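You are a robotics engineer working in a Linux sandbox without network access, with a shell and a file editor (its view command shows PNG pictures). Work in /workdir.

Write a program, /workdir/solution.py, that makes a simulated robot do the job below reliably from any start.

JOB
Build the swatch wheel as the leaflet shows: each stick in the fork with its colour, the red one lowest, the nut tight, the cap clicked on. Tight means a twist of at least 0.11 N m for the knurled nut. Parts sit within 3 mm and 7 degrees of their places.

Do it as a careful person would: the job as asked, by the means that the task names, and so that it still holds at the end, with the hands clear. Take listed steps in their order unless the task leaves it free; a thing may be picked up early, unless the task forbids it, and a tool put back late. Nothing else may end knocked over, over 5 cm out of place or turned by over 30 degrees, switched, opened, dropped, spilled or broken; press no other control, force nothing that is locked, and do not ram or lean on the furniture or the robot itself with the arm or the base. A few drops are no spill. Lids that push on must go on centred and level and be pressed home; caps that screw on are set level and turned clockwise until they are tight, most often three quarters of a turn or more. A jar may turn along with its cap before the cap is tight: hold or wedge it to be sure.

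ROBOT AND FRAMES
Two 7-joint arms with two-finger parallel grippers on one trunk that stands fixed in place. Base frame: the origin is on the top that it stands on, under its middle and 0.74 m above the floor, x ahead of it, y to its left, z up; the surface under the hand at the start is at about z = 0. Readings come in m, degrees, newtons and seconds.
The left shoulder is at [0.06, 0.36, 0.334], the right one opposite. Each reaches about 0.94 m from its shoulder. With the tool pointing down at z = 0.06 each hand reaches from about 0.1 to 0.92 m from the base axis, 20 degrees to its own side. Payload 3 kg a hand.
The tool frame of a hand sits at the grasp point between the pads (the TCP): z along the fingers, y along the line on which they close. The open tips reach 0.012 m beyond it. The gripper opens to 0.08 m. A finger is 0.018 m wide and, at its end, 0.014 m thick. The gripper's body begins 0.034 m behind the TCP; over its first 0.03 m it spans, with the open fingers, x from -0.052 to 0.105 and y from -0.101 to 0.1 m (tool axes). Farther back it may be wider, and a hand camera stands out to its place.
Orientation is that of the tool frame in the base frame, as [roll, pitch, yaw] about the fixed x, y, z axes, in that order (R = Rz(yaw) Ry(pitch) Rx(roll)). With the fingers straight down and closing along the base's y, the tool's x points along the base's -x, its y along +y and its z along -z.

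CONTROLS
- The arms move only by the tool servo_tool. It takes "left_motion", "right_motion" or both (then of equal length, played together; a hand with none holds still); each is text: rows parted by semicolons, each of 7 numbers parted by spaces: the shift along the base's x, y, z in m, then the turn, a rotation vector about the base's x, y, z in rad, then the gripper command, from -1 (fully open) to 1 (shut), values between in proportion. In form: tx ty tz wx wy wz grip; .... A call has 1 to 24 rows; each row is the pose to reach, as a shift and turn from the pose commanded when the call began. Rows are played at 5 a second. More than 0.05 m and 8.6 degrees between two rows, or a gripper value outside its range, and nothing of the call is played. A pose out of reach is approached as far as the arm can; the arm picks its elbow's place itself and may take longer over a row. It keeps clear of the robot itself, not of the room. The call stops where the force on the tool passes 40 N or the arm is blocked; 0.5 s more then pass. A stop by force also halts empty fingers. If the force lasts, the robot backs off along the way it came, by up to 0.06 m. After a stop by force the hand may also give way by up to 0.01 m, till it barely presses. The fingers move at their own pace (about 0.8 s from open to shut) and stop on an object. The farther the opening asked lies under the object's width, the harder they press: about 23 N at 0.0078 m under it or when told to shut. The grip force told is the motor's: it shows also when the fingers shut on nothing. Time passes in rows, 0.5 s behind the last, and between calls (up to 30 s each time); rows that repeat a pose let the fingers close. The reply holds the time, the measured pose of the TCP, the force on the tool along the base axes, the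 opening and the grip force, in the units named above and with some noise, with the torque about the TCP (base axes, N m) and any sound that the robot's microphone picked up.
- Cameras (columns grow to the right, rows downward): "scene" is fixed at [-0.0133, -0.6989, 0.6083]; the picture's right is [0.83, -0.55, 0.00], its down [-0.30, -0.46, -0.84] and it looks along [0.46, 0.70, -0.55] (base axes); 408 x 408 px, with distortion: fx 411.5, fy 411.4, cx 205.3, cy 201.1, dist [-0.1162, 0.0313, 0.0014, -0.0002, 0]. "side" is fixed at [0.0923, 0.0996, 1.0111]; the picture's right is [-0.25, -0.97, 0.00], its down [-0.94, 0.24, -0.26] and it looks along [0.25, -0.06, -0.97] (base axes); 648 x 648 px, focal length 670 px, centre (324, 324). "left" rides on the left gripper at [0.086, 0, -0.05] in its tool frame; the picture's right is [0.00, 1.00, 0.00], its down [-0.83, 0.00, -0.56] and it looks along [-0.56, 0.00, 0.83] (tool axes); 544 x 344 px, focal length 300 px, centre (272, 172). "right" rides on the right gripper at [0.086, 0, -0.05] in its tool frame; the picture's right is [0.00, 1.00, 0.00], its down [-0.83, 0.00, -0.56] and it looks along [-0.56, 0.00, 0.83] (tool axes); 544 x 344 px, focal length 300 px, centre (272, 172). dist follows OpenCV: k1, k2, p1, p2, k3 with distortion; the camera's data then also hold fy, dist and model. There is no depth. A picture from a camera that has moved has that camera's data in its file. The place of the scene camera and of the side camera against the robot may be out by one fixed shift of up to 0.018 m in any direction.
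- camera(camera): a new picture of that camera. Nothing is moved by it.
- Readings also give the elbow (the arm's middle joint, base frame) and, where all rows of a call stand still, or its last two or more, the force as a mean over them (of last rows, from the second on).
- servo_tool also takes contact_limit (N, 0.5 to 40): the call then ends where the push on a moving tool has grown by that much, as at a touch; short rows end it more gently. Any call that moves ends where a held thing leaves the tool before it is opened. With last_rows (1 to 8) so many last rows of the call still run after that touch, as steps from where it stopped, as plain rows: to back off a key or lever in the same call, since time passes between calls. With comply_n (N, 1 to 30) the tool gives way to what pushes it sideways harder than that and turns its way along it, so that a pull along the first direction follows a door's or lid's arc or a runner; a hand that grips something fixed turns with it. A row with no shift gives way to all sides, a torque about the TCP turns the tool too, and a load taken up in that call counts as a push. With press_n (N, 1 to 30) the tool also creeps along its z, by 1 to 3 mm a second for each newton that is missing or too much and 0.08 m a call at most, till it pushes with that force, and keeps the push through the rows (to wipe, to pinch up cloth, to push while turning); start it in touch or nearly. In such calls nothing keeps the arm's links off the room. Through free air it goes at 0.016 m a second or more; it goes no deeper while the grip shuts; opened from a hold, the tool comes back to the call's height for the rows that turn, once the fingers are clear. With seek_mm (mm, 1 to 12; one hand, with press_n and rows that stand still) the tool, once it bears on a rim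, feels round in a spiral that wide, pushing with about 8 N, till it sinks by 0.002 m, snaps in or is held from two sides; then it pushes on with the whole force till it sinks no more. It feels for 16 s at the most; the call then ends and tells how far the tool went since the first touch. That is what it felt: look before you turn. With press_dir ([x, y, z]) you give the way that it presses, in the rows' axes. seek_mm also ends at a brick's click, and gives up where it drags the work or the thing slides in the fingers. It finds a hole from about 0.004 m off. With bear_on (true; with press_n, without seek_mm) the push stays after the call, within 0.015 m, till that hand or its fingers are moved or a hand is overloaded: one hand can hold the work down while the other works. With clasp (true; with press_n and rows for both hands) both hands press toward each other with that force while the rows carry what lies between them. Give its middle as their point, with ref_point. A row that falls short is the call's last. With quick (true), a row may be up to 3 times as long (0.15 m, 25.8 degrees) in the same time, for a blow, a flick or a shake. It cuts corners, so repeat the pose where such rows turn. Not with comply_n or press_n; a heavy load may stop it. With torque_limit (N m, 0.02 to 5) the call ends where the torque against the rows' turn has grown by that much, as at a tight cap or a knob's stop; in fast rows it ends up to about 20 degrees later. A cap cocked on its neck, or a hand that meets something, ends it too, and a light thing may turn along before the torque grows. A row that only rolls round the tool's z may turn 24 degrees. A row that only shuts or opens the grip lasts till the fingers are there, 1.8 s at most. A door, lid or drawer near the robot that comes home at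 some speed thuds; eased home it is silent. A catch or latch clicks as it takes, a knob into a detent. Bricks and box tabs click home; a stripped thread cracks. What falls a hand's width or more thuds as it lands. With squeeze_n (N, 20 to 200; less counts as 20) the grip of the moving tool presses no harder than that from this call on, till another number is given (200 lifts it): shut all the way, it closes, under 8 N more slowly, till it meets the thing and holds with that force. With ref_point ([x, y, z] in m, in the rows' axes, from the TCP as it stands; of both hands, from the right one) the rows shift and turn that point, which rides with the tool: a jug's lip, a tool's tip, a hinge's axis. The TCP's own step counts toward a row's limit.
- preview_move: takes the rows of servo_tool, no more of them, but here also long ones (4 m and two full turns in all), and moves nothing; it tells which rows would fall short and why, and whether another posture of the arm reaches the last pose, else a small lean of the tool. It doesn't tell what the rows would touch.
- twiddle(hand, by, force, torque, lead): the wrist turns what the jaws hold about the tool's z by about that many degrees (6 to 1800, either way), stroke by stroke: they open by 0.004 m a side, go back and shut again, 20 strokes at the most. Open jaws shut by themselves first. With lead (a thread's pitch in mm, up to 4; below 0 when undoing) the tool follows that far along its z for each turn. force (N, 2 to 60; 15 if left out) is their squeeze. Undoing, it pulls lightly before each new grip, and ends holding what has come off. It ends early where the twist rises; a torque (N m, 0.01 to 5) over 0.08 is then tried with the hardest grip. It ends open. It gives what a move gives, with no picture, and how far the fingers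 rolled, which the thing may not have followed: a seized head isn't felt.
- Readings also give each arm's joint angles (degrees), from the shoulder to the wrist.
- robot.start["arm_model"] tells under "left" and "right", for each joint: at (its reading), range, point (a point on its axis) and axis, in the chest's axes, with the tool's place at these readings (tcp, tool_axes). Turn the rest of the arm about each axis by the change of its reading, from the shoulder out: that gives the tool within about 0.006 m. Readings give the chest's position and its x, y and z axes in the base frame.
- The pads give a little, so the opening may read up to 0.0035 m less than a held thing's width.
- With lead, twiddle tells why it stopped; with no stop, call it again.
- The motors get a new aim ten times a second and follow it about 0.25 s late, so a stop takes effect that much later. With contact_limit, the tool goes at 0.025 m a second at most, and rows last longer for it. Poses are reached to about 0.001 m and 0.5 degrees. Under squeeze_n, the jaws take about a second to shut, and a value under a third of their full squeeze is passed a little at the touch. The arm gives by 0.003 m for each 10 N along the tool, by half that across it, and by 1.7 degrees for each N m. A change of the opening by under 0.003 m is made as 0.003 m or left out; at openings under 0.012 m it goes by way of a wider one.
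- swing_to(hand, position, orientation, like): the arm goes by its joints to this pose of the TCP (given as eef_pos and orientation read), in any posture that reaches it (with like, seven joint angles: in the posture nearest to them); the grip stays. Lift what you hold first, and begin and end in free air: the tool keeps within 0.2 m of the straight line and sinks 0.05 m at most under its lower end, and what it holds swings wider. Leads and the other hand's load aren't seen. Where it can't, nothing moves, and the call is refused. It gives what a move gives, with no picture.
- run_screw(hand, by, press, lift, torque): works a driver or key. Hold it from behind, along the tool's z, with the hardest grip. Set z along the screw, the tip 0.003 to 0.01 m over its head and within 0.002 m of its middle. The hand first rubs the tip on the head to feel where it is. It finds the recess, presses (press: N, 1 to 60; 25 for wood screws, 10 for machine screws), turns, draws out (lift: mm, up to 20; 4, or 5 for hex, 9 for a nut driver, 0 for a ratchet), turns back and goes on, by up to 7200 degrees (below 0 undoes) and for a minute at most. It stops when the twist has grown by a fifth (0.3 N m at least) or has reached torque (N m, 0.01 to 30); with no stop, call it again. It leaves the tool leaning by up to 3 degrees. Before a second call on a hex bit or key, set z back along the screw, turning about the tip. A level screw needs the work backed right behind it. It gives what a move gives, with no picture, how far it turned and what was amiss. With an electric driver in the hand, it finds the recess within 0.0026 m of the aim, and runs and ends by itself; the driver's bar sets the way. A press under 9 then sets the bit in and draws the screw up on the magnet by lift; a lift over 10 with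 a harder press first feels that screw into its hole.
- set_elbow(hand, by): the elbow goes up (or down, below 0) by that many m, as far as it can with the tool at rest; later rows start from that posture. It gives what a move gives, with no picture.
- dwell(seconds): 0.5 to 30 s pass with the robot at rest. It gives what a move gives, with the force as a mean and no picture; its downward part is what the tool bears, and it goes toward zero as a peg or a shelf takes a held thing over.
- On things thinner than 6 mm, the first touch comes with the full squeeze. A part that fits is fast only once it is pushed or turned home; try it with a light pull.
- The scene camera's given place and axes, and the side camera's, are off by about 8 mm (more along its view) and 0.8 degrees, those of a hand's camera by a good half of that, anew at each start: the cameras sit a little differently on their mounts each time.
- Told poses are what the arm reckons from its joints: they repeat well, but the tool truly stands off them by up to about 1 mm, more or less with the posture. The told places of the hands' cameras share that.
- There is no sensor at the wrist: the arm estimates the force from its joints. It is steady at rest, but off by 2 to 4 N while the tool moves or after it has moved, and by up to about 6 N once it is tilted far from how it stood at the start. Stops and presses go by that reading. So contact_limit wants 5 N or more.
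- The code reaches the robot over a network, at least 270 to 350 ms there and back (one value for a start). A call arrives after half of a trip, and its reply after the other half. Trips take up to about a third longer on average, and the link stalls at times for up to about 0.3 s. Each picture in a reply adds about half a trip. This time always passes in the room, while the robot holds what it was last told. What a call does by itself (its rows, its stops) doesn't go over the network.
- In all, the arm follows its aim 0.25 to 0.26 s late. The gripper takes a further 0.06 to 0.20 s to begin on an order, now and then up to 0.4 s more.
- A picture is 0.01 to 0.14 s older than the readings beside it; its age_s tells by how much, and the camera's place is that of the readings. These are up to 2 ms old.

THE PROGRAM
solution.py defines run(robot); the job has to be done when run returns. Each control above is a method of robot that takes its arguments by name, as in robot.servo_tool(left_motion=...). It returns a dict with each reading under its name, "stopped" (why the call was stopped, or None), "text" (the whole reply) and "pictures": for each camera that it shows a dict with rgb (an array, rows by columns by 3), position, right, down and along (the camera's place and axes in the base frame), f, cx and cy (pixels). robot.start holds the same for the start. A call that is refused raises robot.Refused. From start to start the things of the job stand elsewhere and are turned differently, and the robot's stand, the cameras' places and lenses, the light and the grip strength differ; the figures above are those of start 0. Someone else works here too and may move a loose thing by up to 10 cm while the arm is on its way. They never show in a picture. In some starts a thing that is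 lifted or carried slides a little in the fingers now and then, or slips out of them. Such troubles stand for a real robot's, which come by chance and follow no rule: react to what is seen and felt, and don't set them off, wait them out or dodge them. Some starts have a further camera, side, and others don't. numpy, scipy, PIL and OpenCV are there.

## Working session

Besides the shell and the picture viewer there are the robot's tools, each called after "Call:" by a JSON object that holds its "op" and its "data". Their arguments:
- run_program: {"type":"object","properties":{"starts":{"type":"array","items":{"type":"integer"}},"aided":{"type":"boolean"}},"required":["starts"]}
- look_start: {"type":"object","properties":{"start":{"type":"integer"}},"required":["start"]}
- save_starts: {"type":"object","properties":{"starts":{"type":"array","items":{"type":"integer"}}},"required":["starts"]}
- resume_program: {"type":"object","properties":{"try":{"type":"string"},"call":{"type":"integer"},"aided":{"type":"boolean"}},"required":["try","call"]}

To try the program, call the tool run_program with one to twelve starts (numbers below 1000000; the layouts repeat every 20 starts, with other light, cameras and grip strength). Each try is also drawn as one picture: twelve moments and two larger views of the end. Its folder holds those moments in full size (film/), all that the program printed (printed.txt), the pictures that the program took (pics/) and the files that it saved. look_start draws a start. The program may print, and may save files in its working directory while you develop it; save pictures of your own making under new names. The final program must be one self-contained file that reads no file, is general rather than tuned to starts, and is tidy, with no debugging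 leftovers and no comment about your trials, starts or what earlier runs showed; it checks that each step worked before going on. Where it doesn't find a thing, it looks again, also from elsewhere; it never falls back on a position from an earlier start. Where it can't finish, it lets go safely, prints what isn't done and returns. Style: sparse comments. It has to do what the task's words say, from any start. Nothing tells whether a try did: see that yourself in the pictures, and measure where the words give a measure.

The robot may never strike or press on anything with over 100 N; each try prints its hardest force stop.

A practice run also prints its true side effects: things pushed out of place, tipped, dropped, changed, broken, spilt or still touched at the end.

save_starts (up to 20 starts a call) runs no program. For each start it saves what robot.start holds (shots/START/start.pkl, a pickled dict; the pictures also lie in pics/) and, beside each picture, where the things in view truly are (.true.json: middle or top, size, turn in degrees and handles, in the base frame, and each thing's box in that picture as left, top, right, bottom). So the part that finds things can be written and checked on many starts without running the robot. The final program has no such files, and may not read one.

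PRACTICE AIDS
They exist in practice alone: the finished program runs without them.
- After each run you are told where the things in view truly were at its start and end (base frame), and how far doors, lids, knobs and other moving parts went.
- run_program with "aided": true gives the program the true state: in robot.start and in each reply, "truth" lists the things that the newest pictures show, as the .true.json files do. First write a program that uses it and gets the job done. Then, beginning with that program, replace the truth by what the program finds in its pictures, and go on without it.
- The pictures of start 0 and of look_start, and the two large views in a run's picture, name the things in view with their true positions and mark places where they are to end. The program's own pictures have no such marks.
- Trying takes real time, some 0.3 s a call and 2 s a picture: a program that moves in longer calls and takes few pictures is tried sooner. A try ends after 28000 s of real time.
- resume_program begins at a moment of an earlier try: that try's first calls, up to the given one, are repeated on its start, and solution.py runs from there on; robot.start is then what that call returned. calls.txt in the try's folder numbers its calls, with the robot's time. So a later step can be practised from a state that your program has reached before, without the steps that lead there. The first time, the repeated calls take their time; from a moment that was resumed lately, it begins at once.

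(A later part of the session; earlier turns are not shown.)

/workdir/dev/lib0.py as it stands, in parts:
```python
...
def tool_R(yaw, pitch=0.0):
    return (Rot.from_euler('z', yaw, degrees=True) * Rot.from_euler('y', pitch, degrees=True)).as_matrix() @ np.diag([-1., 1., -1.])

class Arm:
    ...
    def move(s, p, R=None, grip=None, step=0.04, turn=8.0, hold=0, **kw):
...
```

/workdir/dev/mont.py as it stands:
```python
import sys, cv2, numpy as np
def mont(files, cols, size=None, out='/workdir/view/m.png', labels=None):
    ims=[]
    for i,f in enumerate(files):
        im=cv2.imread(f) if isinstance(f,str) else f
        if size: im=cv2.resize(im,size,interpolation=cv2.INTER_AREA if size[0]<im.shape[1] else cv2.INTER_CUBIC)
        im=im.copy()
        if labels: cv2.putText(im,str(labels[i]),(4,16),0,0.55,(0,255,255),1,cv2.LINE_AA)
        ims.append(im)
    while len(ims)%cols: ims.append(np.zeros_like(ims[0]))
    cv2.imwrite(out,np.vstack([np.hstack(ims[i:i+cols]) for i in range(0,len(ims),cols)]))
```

View /workdir/view/a.png

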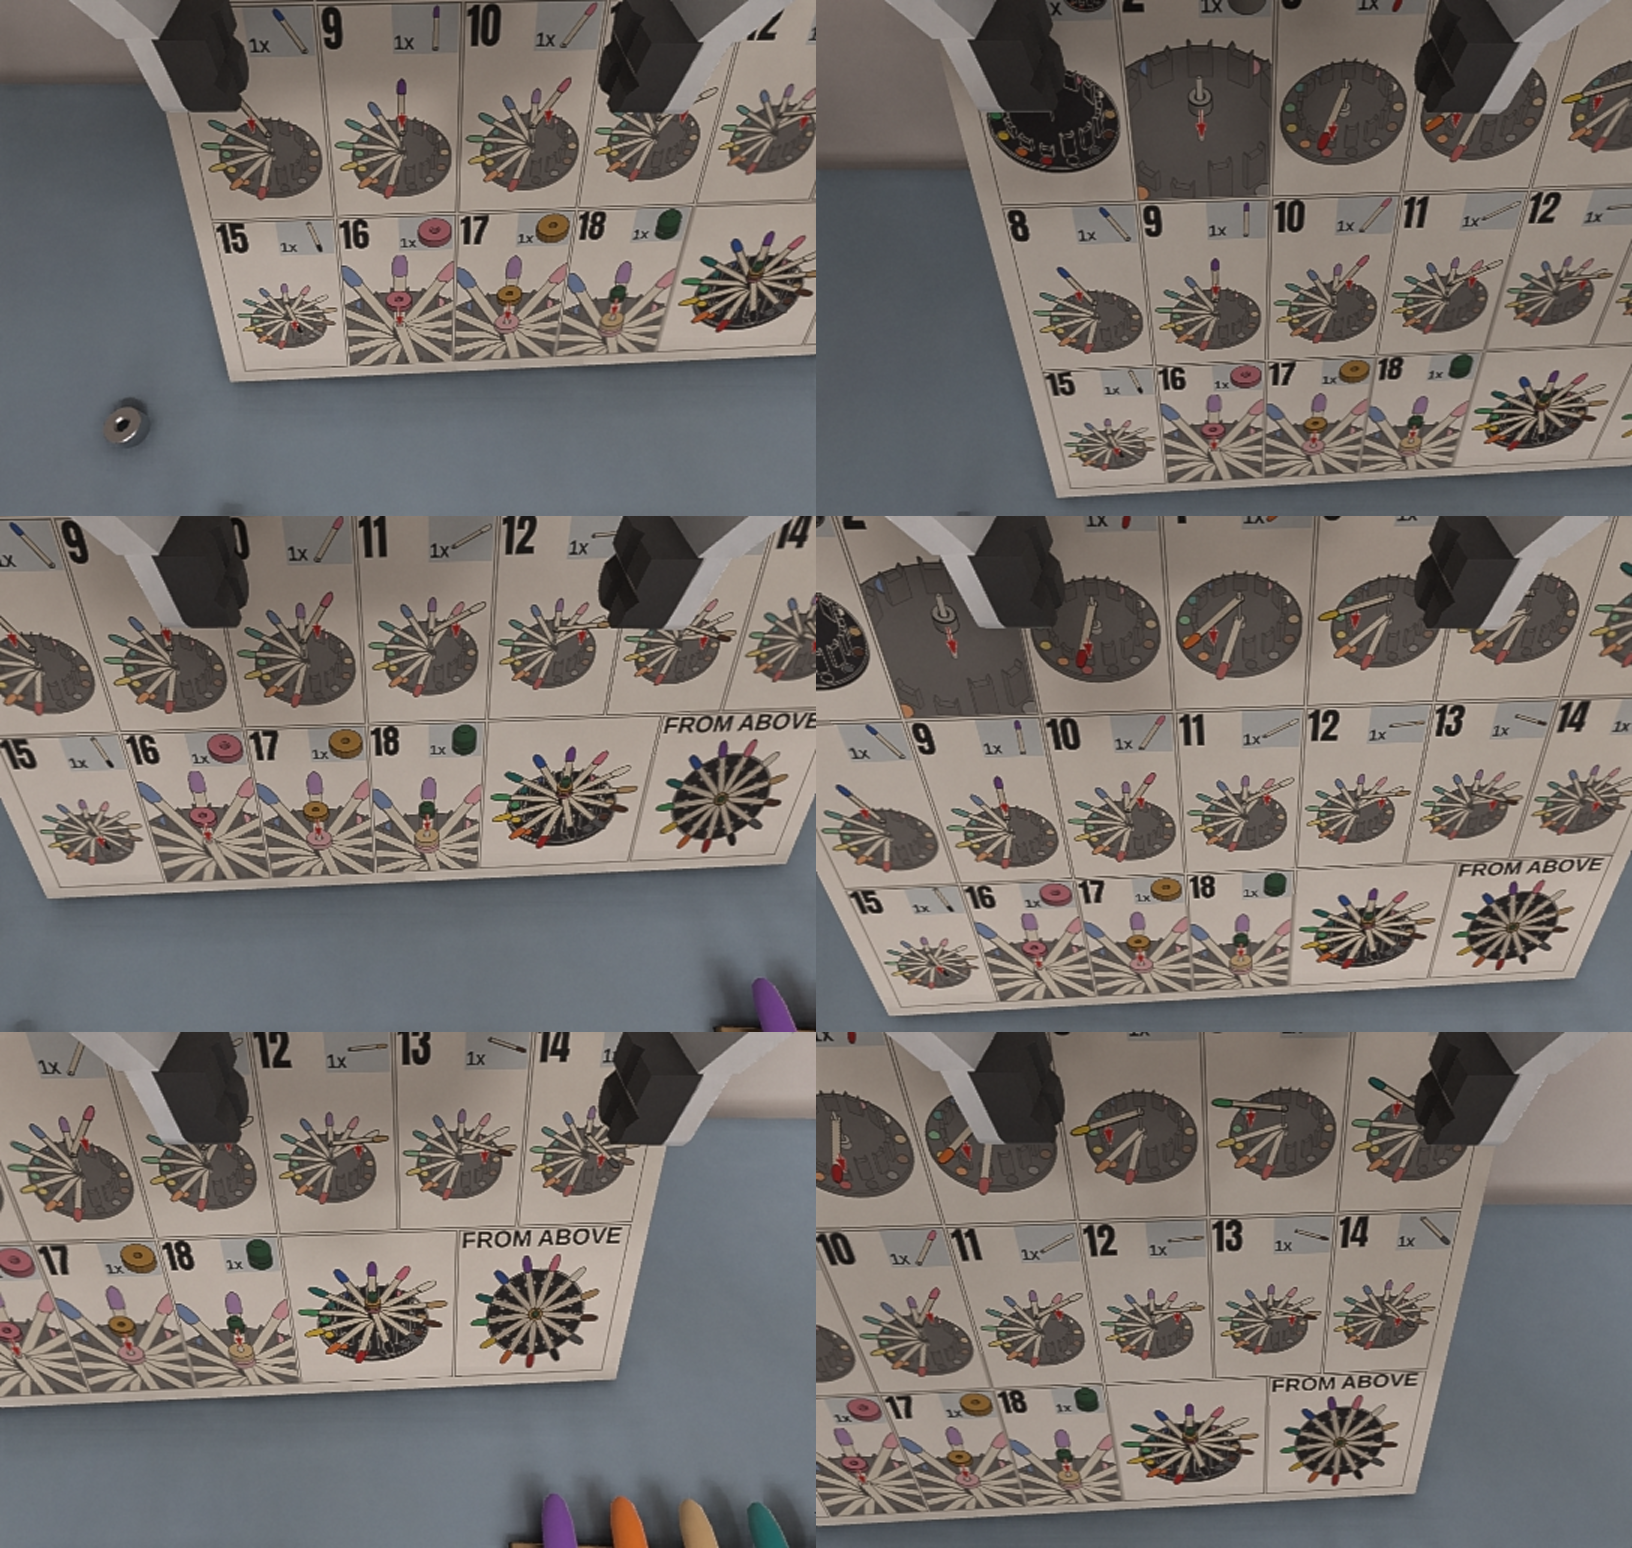

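View /workdir/view/b.png

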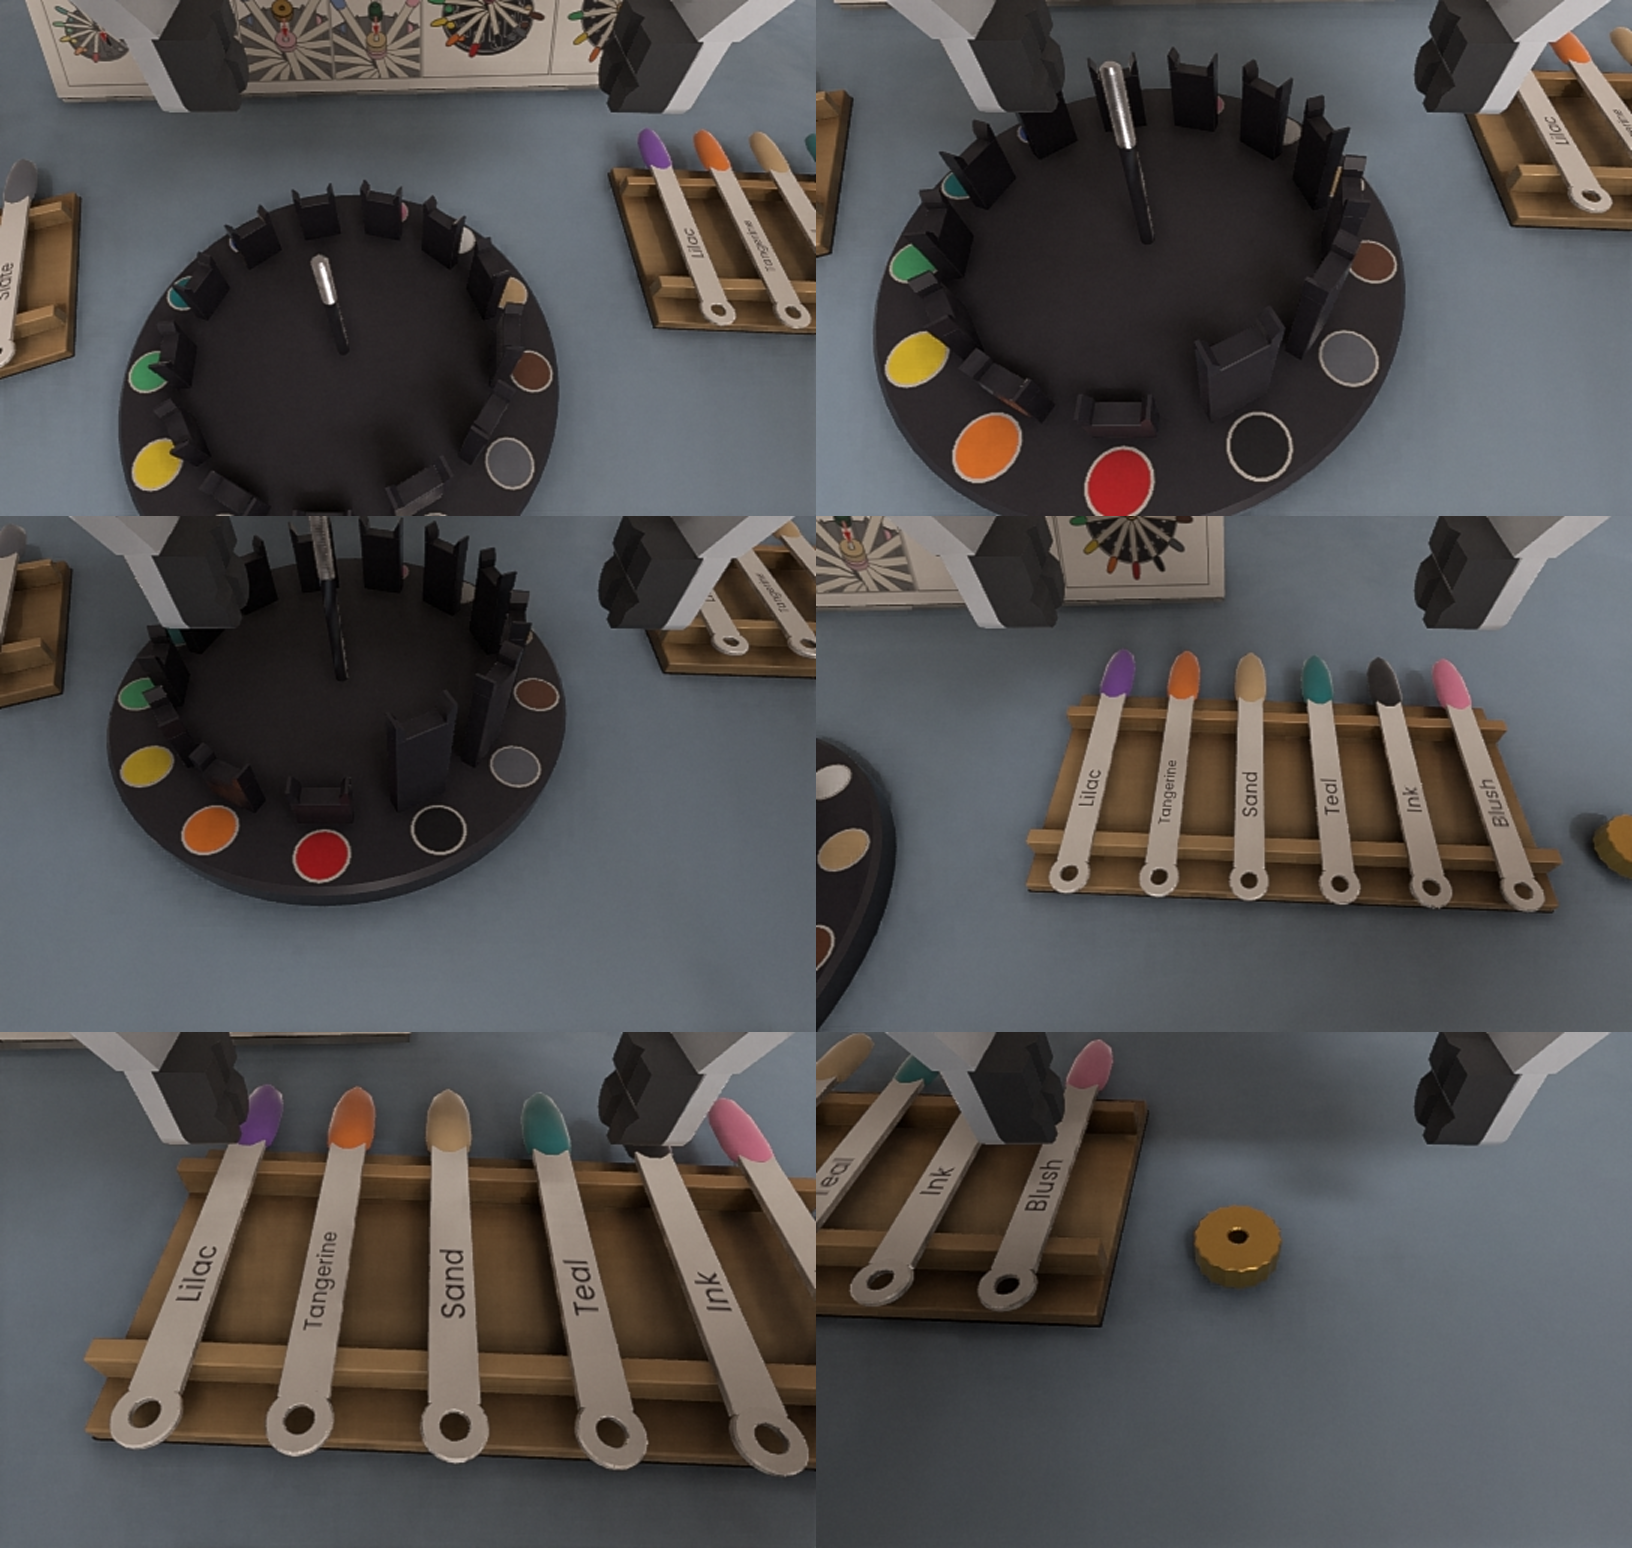

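View /workdir/runs/003_start0/film.png

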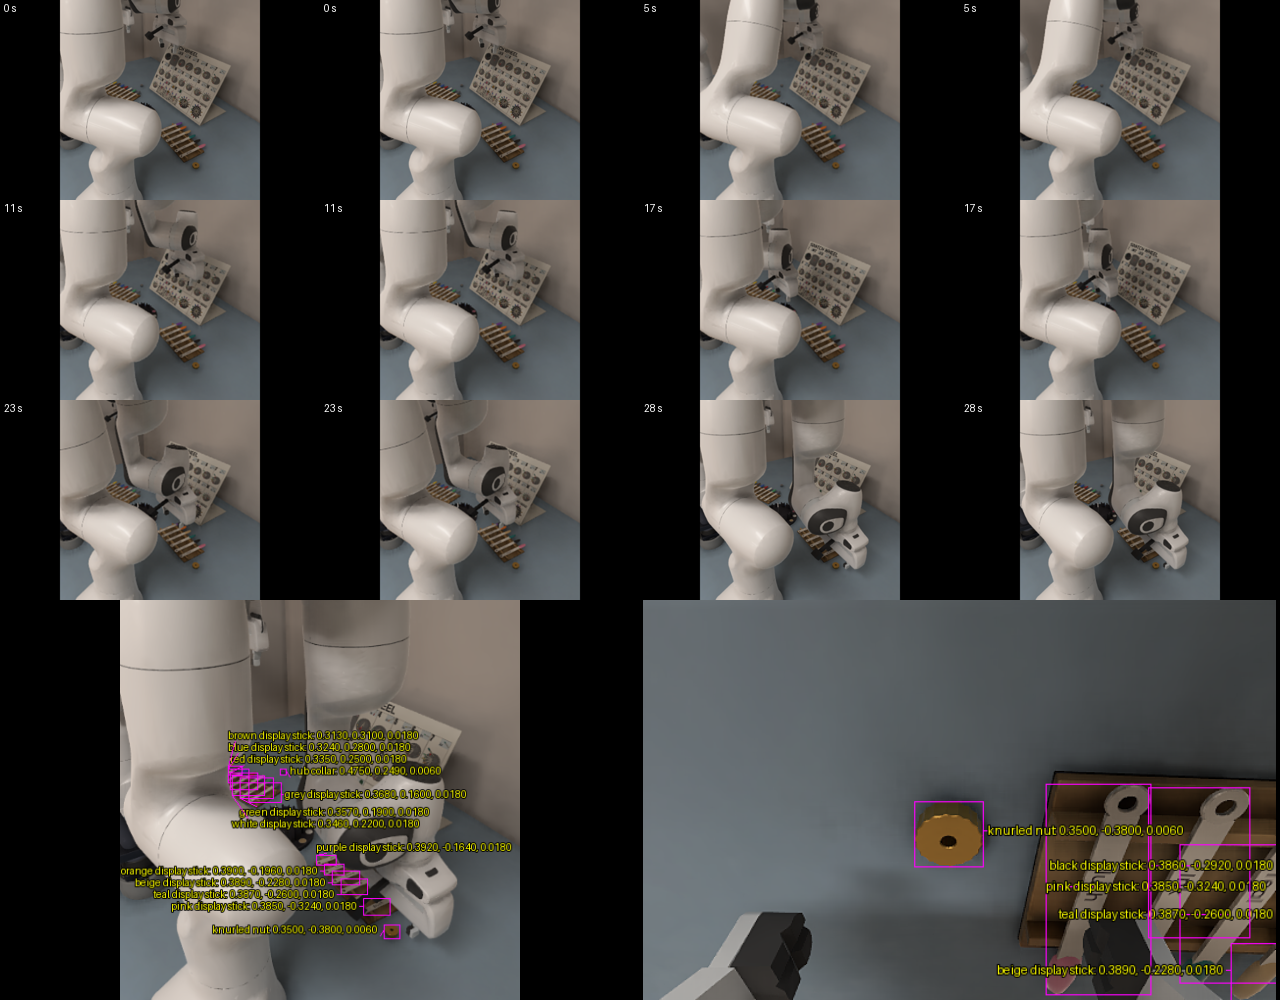

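```bash
cd /workdir; cat > dev/geo.py <<'E'
import numpy as np, cv2, json
def load(path):
    c=json.load(open(path.replace('.png','.json')))
    c={k:(np.array(v,float) if isinstance(v,list) else v) for k,v in c.items()}
    c['rgb']=cv2.imread(path)[:,:,::-1].copy()
    return c
def ray(c,u,v):
    d=c['along']+c['right']*(u-c['cx'])/c['f']+c['down']*(v-c['cy'])/c['f']
    return d/np.linalg.norm(d)
def onz(c,u,v,z):
    d=ray(c,u,v); return c['position']+d*(z-c['position'][2])/d[2]
def tri(obs):
    A=np.zeros((3,3)); b=np.zeros(3)
    for c,u,v in obs:
        d=ray(c,u,v); M=np.eye(3)-np.outer(d,d); A+=M; b+=M@c['position']
    return np.linalg.solve(A,b)
def proj(c,P):
    d=np.atleast_2d(P)-c['position']; z=d@c['along']
    return np.c_[c['cx']+c['f']*(d@c['right'])/z, c['cy']+c['f']*(d@c['down'])/z]
E
python3 - <<'E'
import sys; sys.path.insert(0,'dev')
from geo import *
c=[load(f'runs/003_start0/pics/{n}_right.png') for n in ('019','021','023')]
def uv(x,y): return 544-x/1.5, 344-y/1.5
print('tip',tri([(c[0],*uv(319,260)),(c[1],*uv(1111-816,67))]))
print('thr',tri([(c[0],*uv(330,301)),(c[1],*uv(1126-816,143)),(c[2],*uv(328,576-516))]))
print('foot',tri([(c[0],*uv(343,348)),(c[1],*uv(1146-816,238)),(c[2],*uv(341,676-516))]))
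print('yellow',tri([(c[0],*uv(156,464)),(c[1],*uv(917-816,358)),(c[2],*uv(146,766-516))]))
print('grey',tri([(c[0],*uv(510,463)),(c[1],*uv(1349-816,358)),(c[2],*uv(515,766-516))]))
s=load('shots/0/pics/000_side.png'); print('cap',onz(s,451,396,0.008))
E
```

```text
tip [ 0.32064204 -0.00356052  0.07859583]
thr [ 0.31814997 -0.00391986  0.05768104]
foot [ 0.32041079 -0.00253649  0.01239446]
yellow [0.27540121 0.06148484 0.01290468]
grey [ 0.2755825  -0.06717144  0.01276451]
cap [ 0.19400381 -0.12417354  0.008     ]
```

```bash
cd /workdir; cat dev/lib0.py > solution.py; cat >> solution.py <<'E'

def run(robot):
    L, Rr = Arm(robot, 'left'), Arm(robot, 'right')
    log = []
    def shot(a, tag, cam=None):
        r = robot.camera(camera=cam or a.side)
        r['tag'] = tag; r['side'] = a.side
        log.append(r)
        print(tag, np.round(a.p, 4), r[a.side + '_joint angles'])
    C = np.array([0.320, -0.003, 0])
    def view(a, yaw, pitch, z, dist=None):
        R = tool_R(yaw, pitch)
        ax = R @ np.array([-0.50, 0, 0.866]); off = R @ np.array([0.086, 0, -0.05])
        cam = C + [0, 0, 0.03] - ax * dist
        p = cam - off
        r = a.move(p, R, hold=1)
        if r['stopped']: print(r['stopped'])
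        shot(a, ('base', yaw, pitch))
    Rr.move([0.33, -0.03, 0.25], tool_R(0))
    for yaw in (-70, -30, 10, 50, 90, 130, 170, 210, 250):
        view(Rr, yaw, 0, 0, 0.17)
    Rr.move([0.33, -0.03, 0.20], tool_R(90))
    for yaw, pitch in ((90, 20), (0, 20), (0, -20), (45, -30)):
        view(Rr, yaw, pitch, 0, 0.21)
    Rr.move([0.33, -0.03, 0.22], tool_R(45))
    # cap
    Rr.move([0.215, -0.124, 0.15], tool_R(45))
    for yaw, p in ((45, [0.205, -0.113, 0.05]), (90, [0.194, -0.10, 0.05])):
        Rr.move(p, tool_R(yaw), hold=1); shot(Rr, 'cap')
    Rr.move([0.215, -0.124, 0.2], tool_R(90))
    Rr.move([0.36, -0.12, 0.30], tool_R(0))
    for p in ([0.49, 0.249, 0.15], [0.49, 0.249, 0.05], [0.46, 0.249, 0.05]):
        L.move(p, tool_R(0), hold=1); shot(L, 'collar')
    L.move([0.44, 0.26, 0.3], tool_R(0))
    L.move([0.33, 0.17, 0.28], tool_R(-90), hold=1)
    r = L.move([0.33, 0.17, 0.28], tool_R(-90, -55), hold=1); shot(L, 'gripper')
    Rr.move(Rr.p, None, grip=0.7, hold=3); shot(L, 'gripper'); shot(Rr, 'self')
    Rr.move(Rr.p, tool_R(90), hold=1); shot(L, 'gripper')
    Rr.move(Rr.p, None, grip=1, hold=3); shot(Rr, 'self')
    print(Rr.r['text'])
    pickle.dump(log, open('explore1.pkl', 'wb'))
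E
```

```text
(no output)
```

Call:
{"op": "run_program", "data": {"starts": [0], "aided": true}}

```text
start 0: the program crashed; ended at 6 s after 3 calls; force stops 0; side effects: none; picture: runs/004_start0/film.png
truly, at the start (base frame, m): hub collar middle [0.475, 0.249, 0.006], turned -8.0 degrees; red display stick middle [0.335, 0.25, 0.018], turned 20.0 degrees; orange display stick middle [0.39, -0.196, 0.018], turned -2.0 degrees; yellow display stick middle [0.301, 0.34, 0.018], turned 20.0 degrees; green display stick middle [0.357, 0.19, 0.018], turned 20.0 degrees; teal display stick middle [0.387, -0.26, 0.018], turned -2.0 degrees; blue display stick middle [0.324, 0.28, 0.018], turned 20.0 degrees; purple display stick middle [0.392, -0.164, 0.018], turned -2.0 degrees; pink display stick middle [0.385, -0.324, 0.018], turned -2.0 degrees; white display stick middle [0.346, 0.22, 0.018], turned 20.0 degrees; beige display stick middle [0.389, -0.228, 0.018], turned -2.0 degrees; brown display stick middle [0.313, 0.31, 0.018], turned 20.0 degrees; grey display stick middle [0.368, 0.16, 0.018], turned 20.0 degrees; black display stick middle [0.386, -0.292, 0.018], turned -2.0 degrees; hub washer middle [0.139, 0.234, 0.004], turned 62.0 degrees; knurled nut middle [0.35, -0.38, 0.006], turned -147.0 degrees
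truly, at the end (base frame, m): hub collar middle [0.475, 0.249, 0.006], turned -8.0 degrees; red display stick middle [0.335, 0.25, 0.018], turned 20.0 degrees; orange display stick middle [0.39, -0.196, 0.018], turned -2.0 degrees; yellow display stick middle [0.301, 0.34, 0.018], turned 20.0 degrees; green display stick middle [0.357, 0.19, 0.018], turned 20.0 degrees; teal display stick middle [0.387, -0.26, 0.018], turned -2.0 degrees; blue display stick middle [0.324, 0.28, 0.018], turned 20.0 degrees; purple display stick middle [0.392, -0.164, 0.018], turned -2.0 degrees; pink display stick middle [0.385, -0.324, 0.018], turned -2.0 degrees; white display stick middle [0.346, 0.22, 0.018], turned 20.0 degrees; beige display stick middle [0.389, -0.228, 0.018], turned -2.0 degrees; brown display stick middle [0.313, 0.31, 0.018], turned 20.0 degrees; grey display stick middle [0.368, 0.16, 0.018], turned 20.0 degrees; black display stick middle [0.386, -0.292, 0.018], turned -2.0 degrees; hub washer middle [0.139, 0.234, 0.004], turned 62.0 degrees; knurled nut middle [0.35, -0.38, 0.006], turned -147.0 degrees
Traceback (most recent call last):
  File "solution.py", line 53, in run
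    view(Rr, yaw, 0, 0, 0.17)
    ~~~~^^^^^^^^^^^^^^^^^^^^^
  File "solution.py", line 50, in view
    shot(a, ('base', yaw, pitch))
    ~~~~^^^^^^^^^^^^^^^^^^^^^^^^^
  File "solution.py", line 41, in shot
    print(tag, np.round(a.p, 4), r[a.side + '_joint angles'])
                                 ~^^^^^^^^^^^^^^^^^^^^^^^^^^
KeyError: 'right_joint angles'
```

```bash
cd /workdir; python3 - <<'E'
s=open('solution.py').read()
s=s.replace("r['tag'] = tag; r['side'] = a.side","r['tag'] = tag; r['side'] = a.side; r['arm'] = a.r").replace("r[a.side + '_joint angles'])","a.r[a.side + '_joint angles'])")
s=s.replace("    pickle.dump(log","    print(log[-1].keys(), log[-1]['text'], [t['name'] for l in log for t in l['truth'] if 'stick' not in t['name']])\n    pickle.dump(log")
open('solution.py','w').write(s)
E
```

```text
(no output)
```

Call:
{"op": "run_program", "data": {"starts": [0], "aided": true}}

```text
start 0: the program ran to its end; ended at 80 s after 53 calls; force stops 0; side effects: none; picture: runs/005_start0/film.png
truly, at the start (base frame, m): hub collar middle [0.475, 0.249, 0.006], turned -8.0 degrees; red display stick middle [0.335, 0.25, 0.018], turned 20.0 degrees; orange display stick middle [0.39, -0.196, 0.018], turned -2.0 degrees; yellow display stick middle [0.301, 0.34, 0.018], turned 20.0 degrees; green display stick middle [0.357, 0.19, 0.018], turned 20.0 degrees; teal display stick middle [0.387, -0.26, 0.018], turned -2.0 degrees; blue display stick middle [0.324, 0.28, 0.018], turned 20.0 degrees; purple display stick middle [0.392, -0.164, 0.018], turned -2.0 degrees; pink display stick middle [0.385, -0.324, 0.018], turned -2.0 degrees; white display stick middle [0.346, 0.22, 0.018], turned 20.0 degrees; beige display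 stick middle [0.389, -0.228, 0.018], turned -2.0 degrees; brown display stick middle [0.313, 0.31, 0.018], turned 20.0 degrees; grey display stick middle [0.368, 0.16, 0.018], turned 20.0 degrees; black display stick middle [0.386, -0.292, 0.018], turned -2.0 degrees; hub washer middle [0.139, 0.234, 0.004], turned 62.0 degrees; knurled nut middle [0.35, -0.38, 0.006], turned -147.0 degrees
truly, at the end (base frame, m): hub collar middle [0.475, 0.249, 0.006], turned -8.0 degrees; red display stick middle [0.335, 0.25, 0.018], turned 20.0 degrees; orange display stick middle [0.39, -0.196, 0.018], turned -2.0 degrees; yellow display stick middle [0.301, 0.34, 0.018], turned 20.0 degrees; green display stick middle [0.357, 0.19, 0.018], turned 20.0 degrees; teal display stick middle [0.387, -0.26, 0.018], turned -2.0 degrees; blue display stick middle [0.324, 0.28, 0.018], turned 20.0 degrees; purple display stick middle [0.392, -0.164, 0.018], turned -2.0 degrees; pink display stick middle [0.385, -0.324, 0.018], turned -2.0 degrees; white display stick middle [0.346, 0.22, 0.018], turned 20.0 degrees; beige display stick middle [0.389, -0.228, 0.018], turned -2.0 degrees; brown display stick middle [0.313, 0.31, 0.018], turned 20.0 degrees; grey display stick middle [0.368, 0.16, 0.018], turned 20.0 degrees; black display stick middle [0.386, -0.292, 0.018], turned -2.0 degrees; hub washer middle [0.139, 0.234, 0.004], turned 62.0 degrees; knurled nut middle [0.35, -0.38, 0.006], turned -147.0 degrees
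 30.2, 14.9]
collar [0.4907 0.2495 0.0495] [6.1, 18.8, 6.7, 146.6, -8.5, 14.8, 20.5]
collar [0.4596 0.2486 0.0507] [7.1, 15.9, 6.6, 152.0, -8.6, 12.2, 22.3]
gripper [0.3301 0.1693 0.2794] [39.7, -45.1, -25.9, 173.7, 54.4, 42.7, -112.1]
gripper [0.3301 0.1693 0.2794] [39.7, -45.1, -25.9, 173.7, 54.4, 42.7, -112.1]
self [ 0.3594 -0.1187  0.2996] [86.3, -37.3, -45.0, 149.2, -29.0, 62.3, 62.1]
gripper [0.3301 0.1693 0.2794] [39.7, -45.1, -25.9, 173.7, 54.4, 42.7, -112.1]
self [ 0.3594 -0.119   0.2995] [103.2, -51.6, -58.0, 147.3, -44.0, 72.7, -15.4]
time: 79.4
left_eef_pos: [0.3301, 0.1692, 0.2794]
left_orientation: [-179.8, 54.9, 89.9]
left_contact_force: [4.6, 2.2, 3.1]
left_mean force: [4.52, 2.34, 3.06]
left_ft_torque: [0.08, 0.16, -0.22]
left_gripper_width: 0.0799
left_gripper_force: 0.0
left_joint angles: [39.7, -45.0, -25.9, 173.7, 54.3, 42.8, -112.0]
left_elbow: [-0.0489, 0.497, 0.61]
right_eef_pos: [0.3594, -0.119, 0.2995]
right_orientation: [179.8, 0.0, -90.1]
right_contact_force: [0.0, -0.3, 1.8]
right_mean force: [0.03, -0.33, 1.74]
right_ft_torque: [0.14, 0.09, -0.01]
right_gripper_width: 0.0
right_gripper_force: 17.8
right_joint angles: [103.2, -51.6, -58.0, 147.3, -44.0, 72.7, -15.4]
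right_elbow: [0.1791, -0.5589, 0.5637]
right joints allow a turn about the tool's z of: [160.0, -210.0]
chest position: [-0.0, -0.0001, 0.334]
chest axes: [[1.0, 0.0, 0.0], [0.0, 1.0, 0.0], [0.0, 0.0, 1.0]]
dict_keys(['stopped', 'text', 'taken', 'truth', 'pictures', 'tag', 'side', 'arm']) taken ['hub collar', 'hub washer', 'knurled nut', 'hub collar', 'hub washer', 'knurled nut', 'hub collar', 'hub washer', 'knurled nut', 'hub collar', 'hub washer', 'knurled nut', 'hub collar', 'hub washer', 'knurled nut', 'hub collar', 'hub washer', 'knurled nut', 'hub collar', 'hub washer', 'knurled nut', 'hub collar', 'hub washer', 'knurled nut', 'hub collar', 'hub washer', 'knurled nut', 'hub collar', 'hub washer', 'knurled nut', 'hub collar', 'hub washer', 'knurled nut', 'hub collar', 'hub washer', 'knurled nut', 'hub collar', 'hub washer', 'knurled nut', 'hub collar', 'hub washer', 'knurled nut', 'hub collar', 'hub washer', 'knurled nut', 'hub collar', 'hub washer', 'knurled nut', 'hub collar', 'hub washer', 'knurled nut', 'hub collar', 'hub washer', 'knurled nut', 'hub collar', 'hub washer', 'knurled nut', 'hub collar', 'hub washer', 'knurled nut', 'hub collar', 'hub washer', 'knurled nut', 'hub collar', 'hub washer', 'knurled nut', 'hub collar', 'hub washer', 'knurled nut']
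```

```bash
cd /workdir; ls runs/005_start0; head -20 runs/005_start0/printed.txt; python3 - <<'E'
import sys,glob,pickle; sys.path.insert(0,'dev')
from mont import *
log=pickle.load(open(glob.glob('runs/005_start0/**/explore1.pkl',recursive=True)[0],'rb'))
ims=[cv2.rotate(list(l['pictures'].values())[0]['rgb'][:,:,::-1],cv2.ROTATE_180) for l in log]
g=lambda im:(255*(im/255.)**0.7).astype('uint8')
mont([g(i) for i in ims[:12]],3,None,'view/a.png',[l['tag'] for l in log[:12]])
mont(ims[13:],3,None,'view/b.png',[l['tag'] for l in log[13:]])
E
```

```text
calls.txt
explore1.pkl
film
film.png
pics
printed.txt
solution.py
('base', -70, 0) [ 0.3209 -0.0036  0.1267] [89.3, 6.2, -34.2, 148.6, 8.3, 26.6, 117.8]
('base', -30, 0) [ 0.3211 -0.0031  0.1272] [83.9, 5.8, -29.1, 148.4, 6.6, 26.8, 78.9]
('base', 10, 0) [ 0.3205 -0.0035  0.1267] [79.1, 5.5, -24.4, 148.8, 4.9, 26.0, 40.3]
('base', 50, 0) [ 0.3209 -0.0013  0.1273] [74.4, 5.4, -19.8, 148.5, 4.3, 26.3, 0.7]
('base', 90, 0) [ 0.3205 -0.0024  0.1273] [70.0, 5.2, -15.6, 148.6, 2.8, 26.3, -37.9]
('base', 130, 0) [ 0.3195 -0.0021  0.1275] [65.8, 5.1, -11.4, 148.5, 1.5, 26.7, -76.9]
('base', 170, 0) [ 0.3183 -0.0029  0.1271] [69.1, 5.1, -14.5, 148.7, 3.0, 26.7, -118.2]
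('base', 210, 0) [ 0.3189 -0.0036  0.1266] [64.7, 4.9, -10.3, 149.0, 2.2, 26.0, -157.6]
('base', 250, 0) [ 0.3202 -0.0041  0.1275] [60.4, 4.8, -6.4, 148.8, 1.5, 26.6, -197.1]
('base', 90, 20) [0.3195 0.0239 0.1606] [62.4, 10.0, -3.2, 131.3, -11.6, 56.7, -23.2]
('base', 0, 20) [ 0.3479 -0.0024  0.1607] [55.2, 7.9, -8.4, 134.8, 19.9, 52.9, 32.4]
('base', 0, -20) [ 0.2565 -0.0032  0.1469] [59.8, -3.7, 2.0, 156.8, -46.7, 24.5, 104.4]
('base', 45, -30) [ 0.2618 -0.0608  0.1351] [115.9, -14.3, -73.5, 161.1, -125.0, 13.0, 116.9]
cap [ 0.2077 -0.1153  0.0738] [125.8, -4.5, -77.3, 173.8, -33.4, 8.3, 36.8]
cap [ 0.2077 -0.1154  0.0737] [125.9, -4.5, -77.4, 173.9, -33.5, 8.2, 36.3]
collar [0.4897 0.2487 0.1501] [3.9, 1.6, 10.5, 148.2, -0.7, 30.2, 14.9]
collar [0.4907 0.2495 0.0495] [6.1, 18.8, 6.7, 146.6, -8.5, 14.8, 20.5]
collar [0.4596 0.2486 0.0507] [7.1, 15.9, 6.6, 152.0, -8.6, 12.2, 22.3]
gripper [0.3301 0.1693 0.2794] [39.7, -45.1, -25.9, 173.7, 54.4, 42.7, -112.1]
gripper [0.3301 0.1693 0.2794] [39.7, -45.1, -25.9, 173.7, 54.4, 42.7, -112.1]
```

View /workdir/view/a.png

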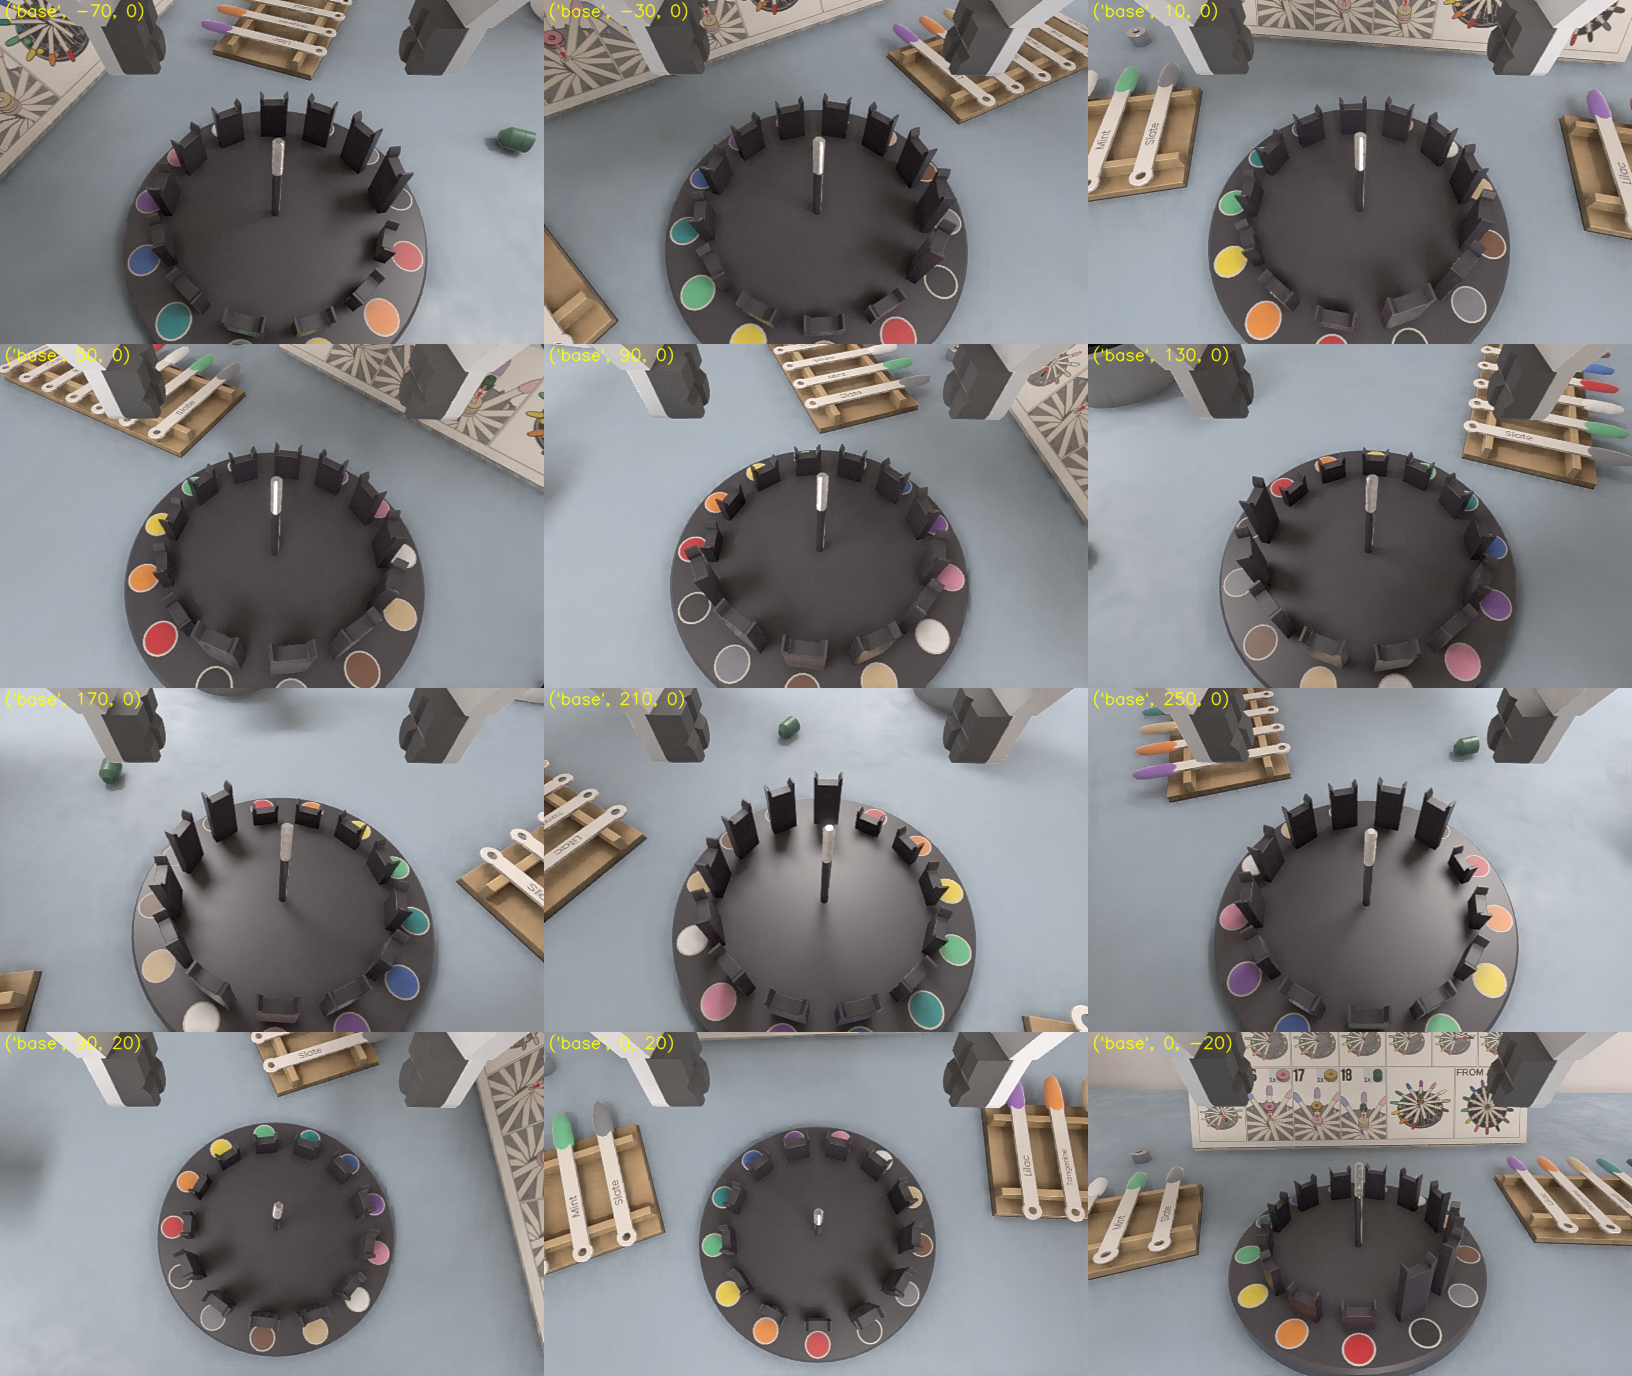

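View /workdir/view/b.png

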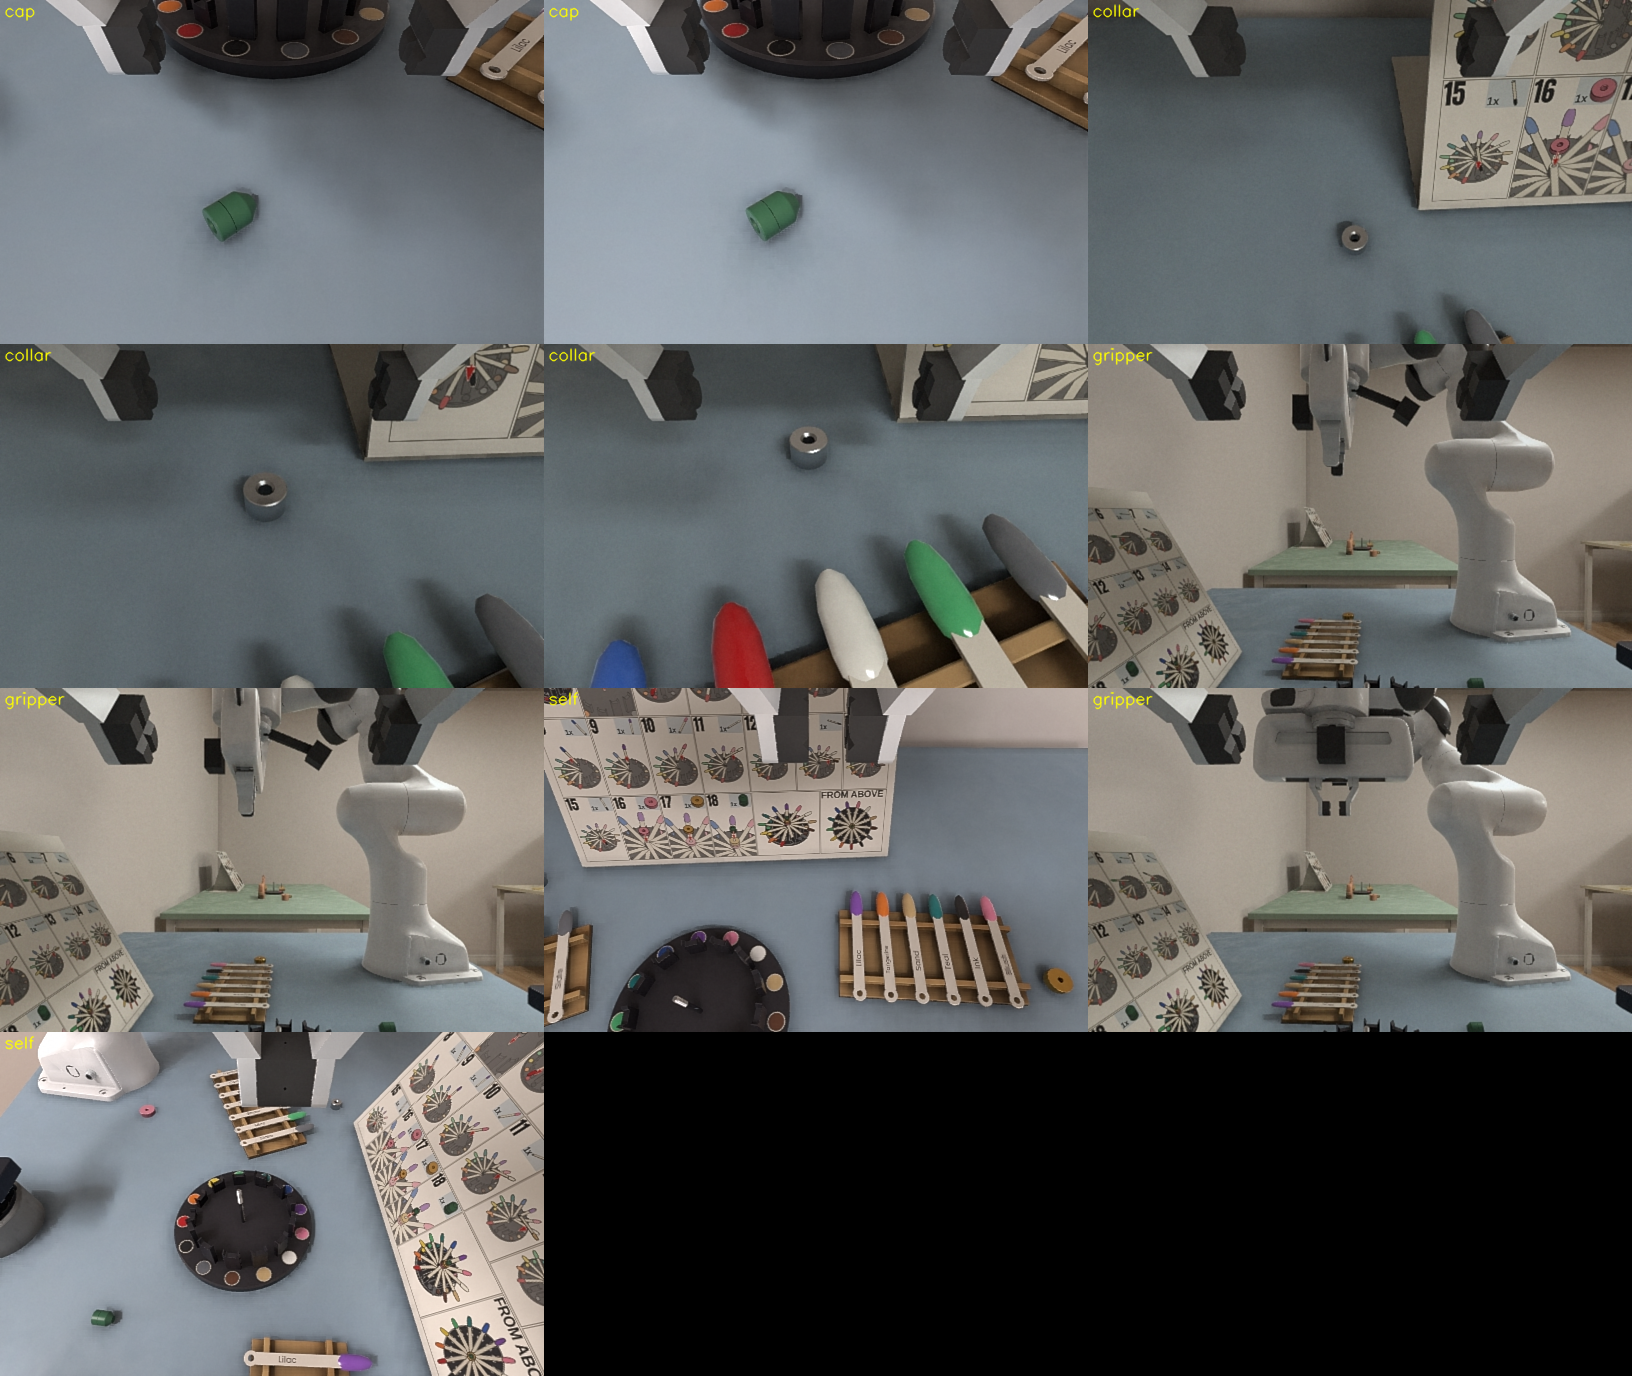

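```bash
cd /workdir; python3 - <<'E'
import sys,glob,pickle; sys.path.insert(0,'dev')
from mont import *
log=pickle.load(open('runs/005_start0/explore1.pkl','rb'))
ims=[cv2.rotate(list(l['pictures'].values())[0]['rgb'][:,:,::-1],cv2.ROTATE_180) for l in log]
g=lambda im:(255*(im/255.)**0.7).astype('uint8')
def cr(i,x,y,r): return cv2.resize(g(ims[i][max(y-r,0):y+r,x-r:x+r]),(400,400),interpolation=cv2.INTER_CUBIC)
o=[cr(13,230,215,45),cr(0,514,140,28),cr(7,245,40,28),cr(8,378,58,28),cr(16,264,150,40),cr(19,268,75,75),cr(21,245,85,85),cr(5,284,160,50)]
mont(o,4,None,'view/a.png')
# caps in all starts
import json
from geo import *
E
```

```text
(no output)
```

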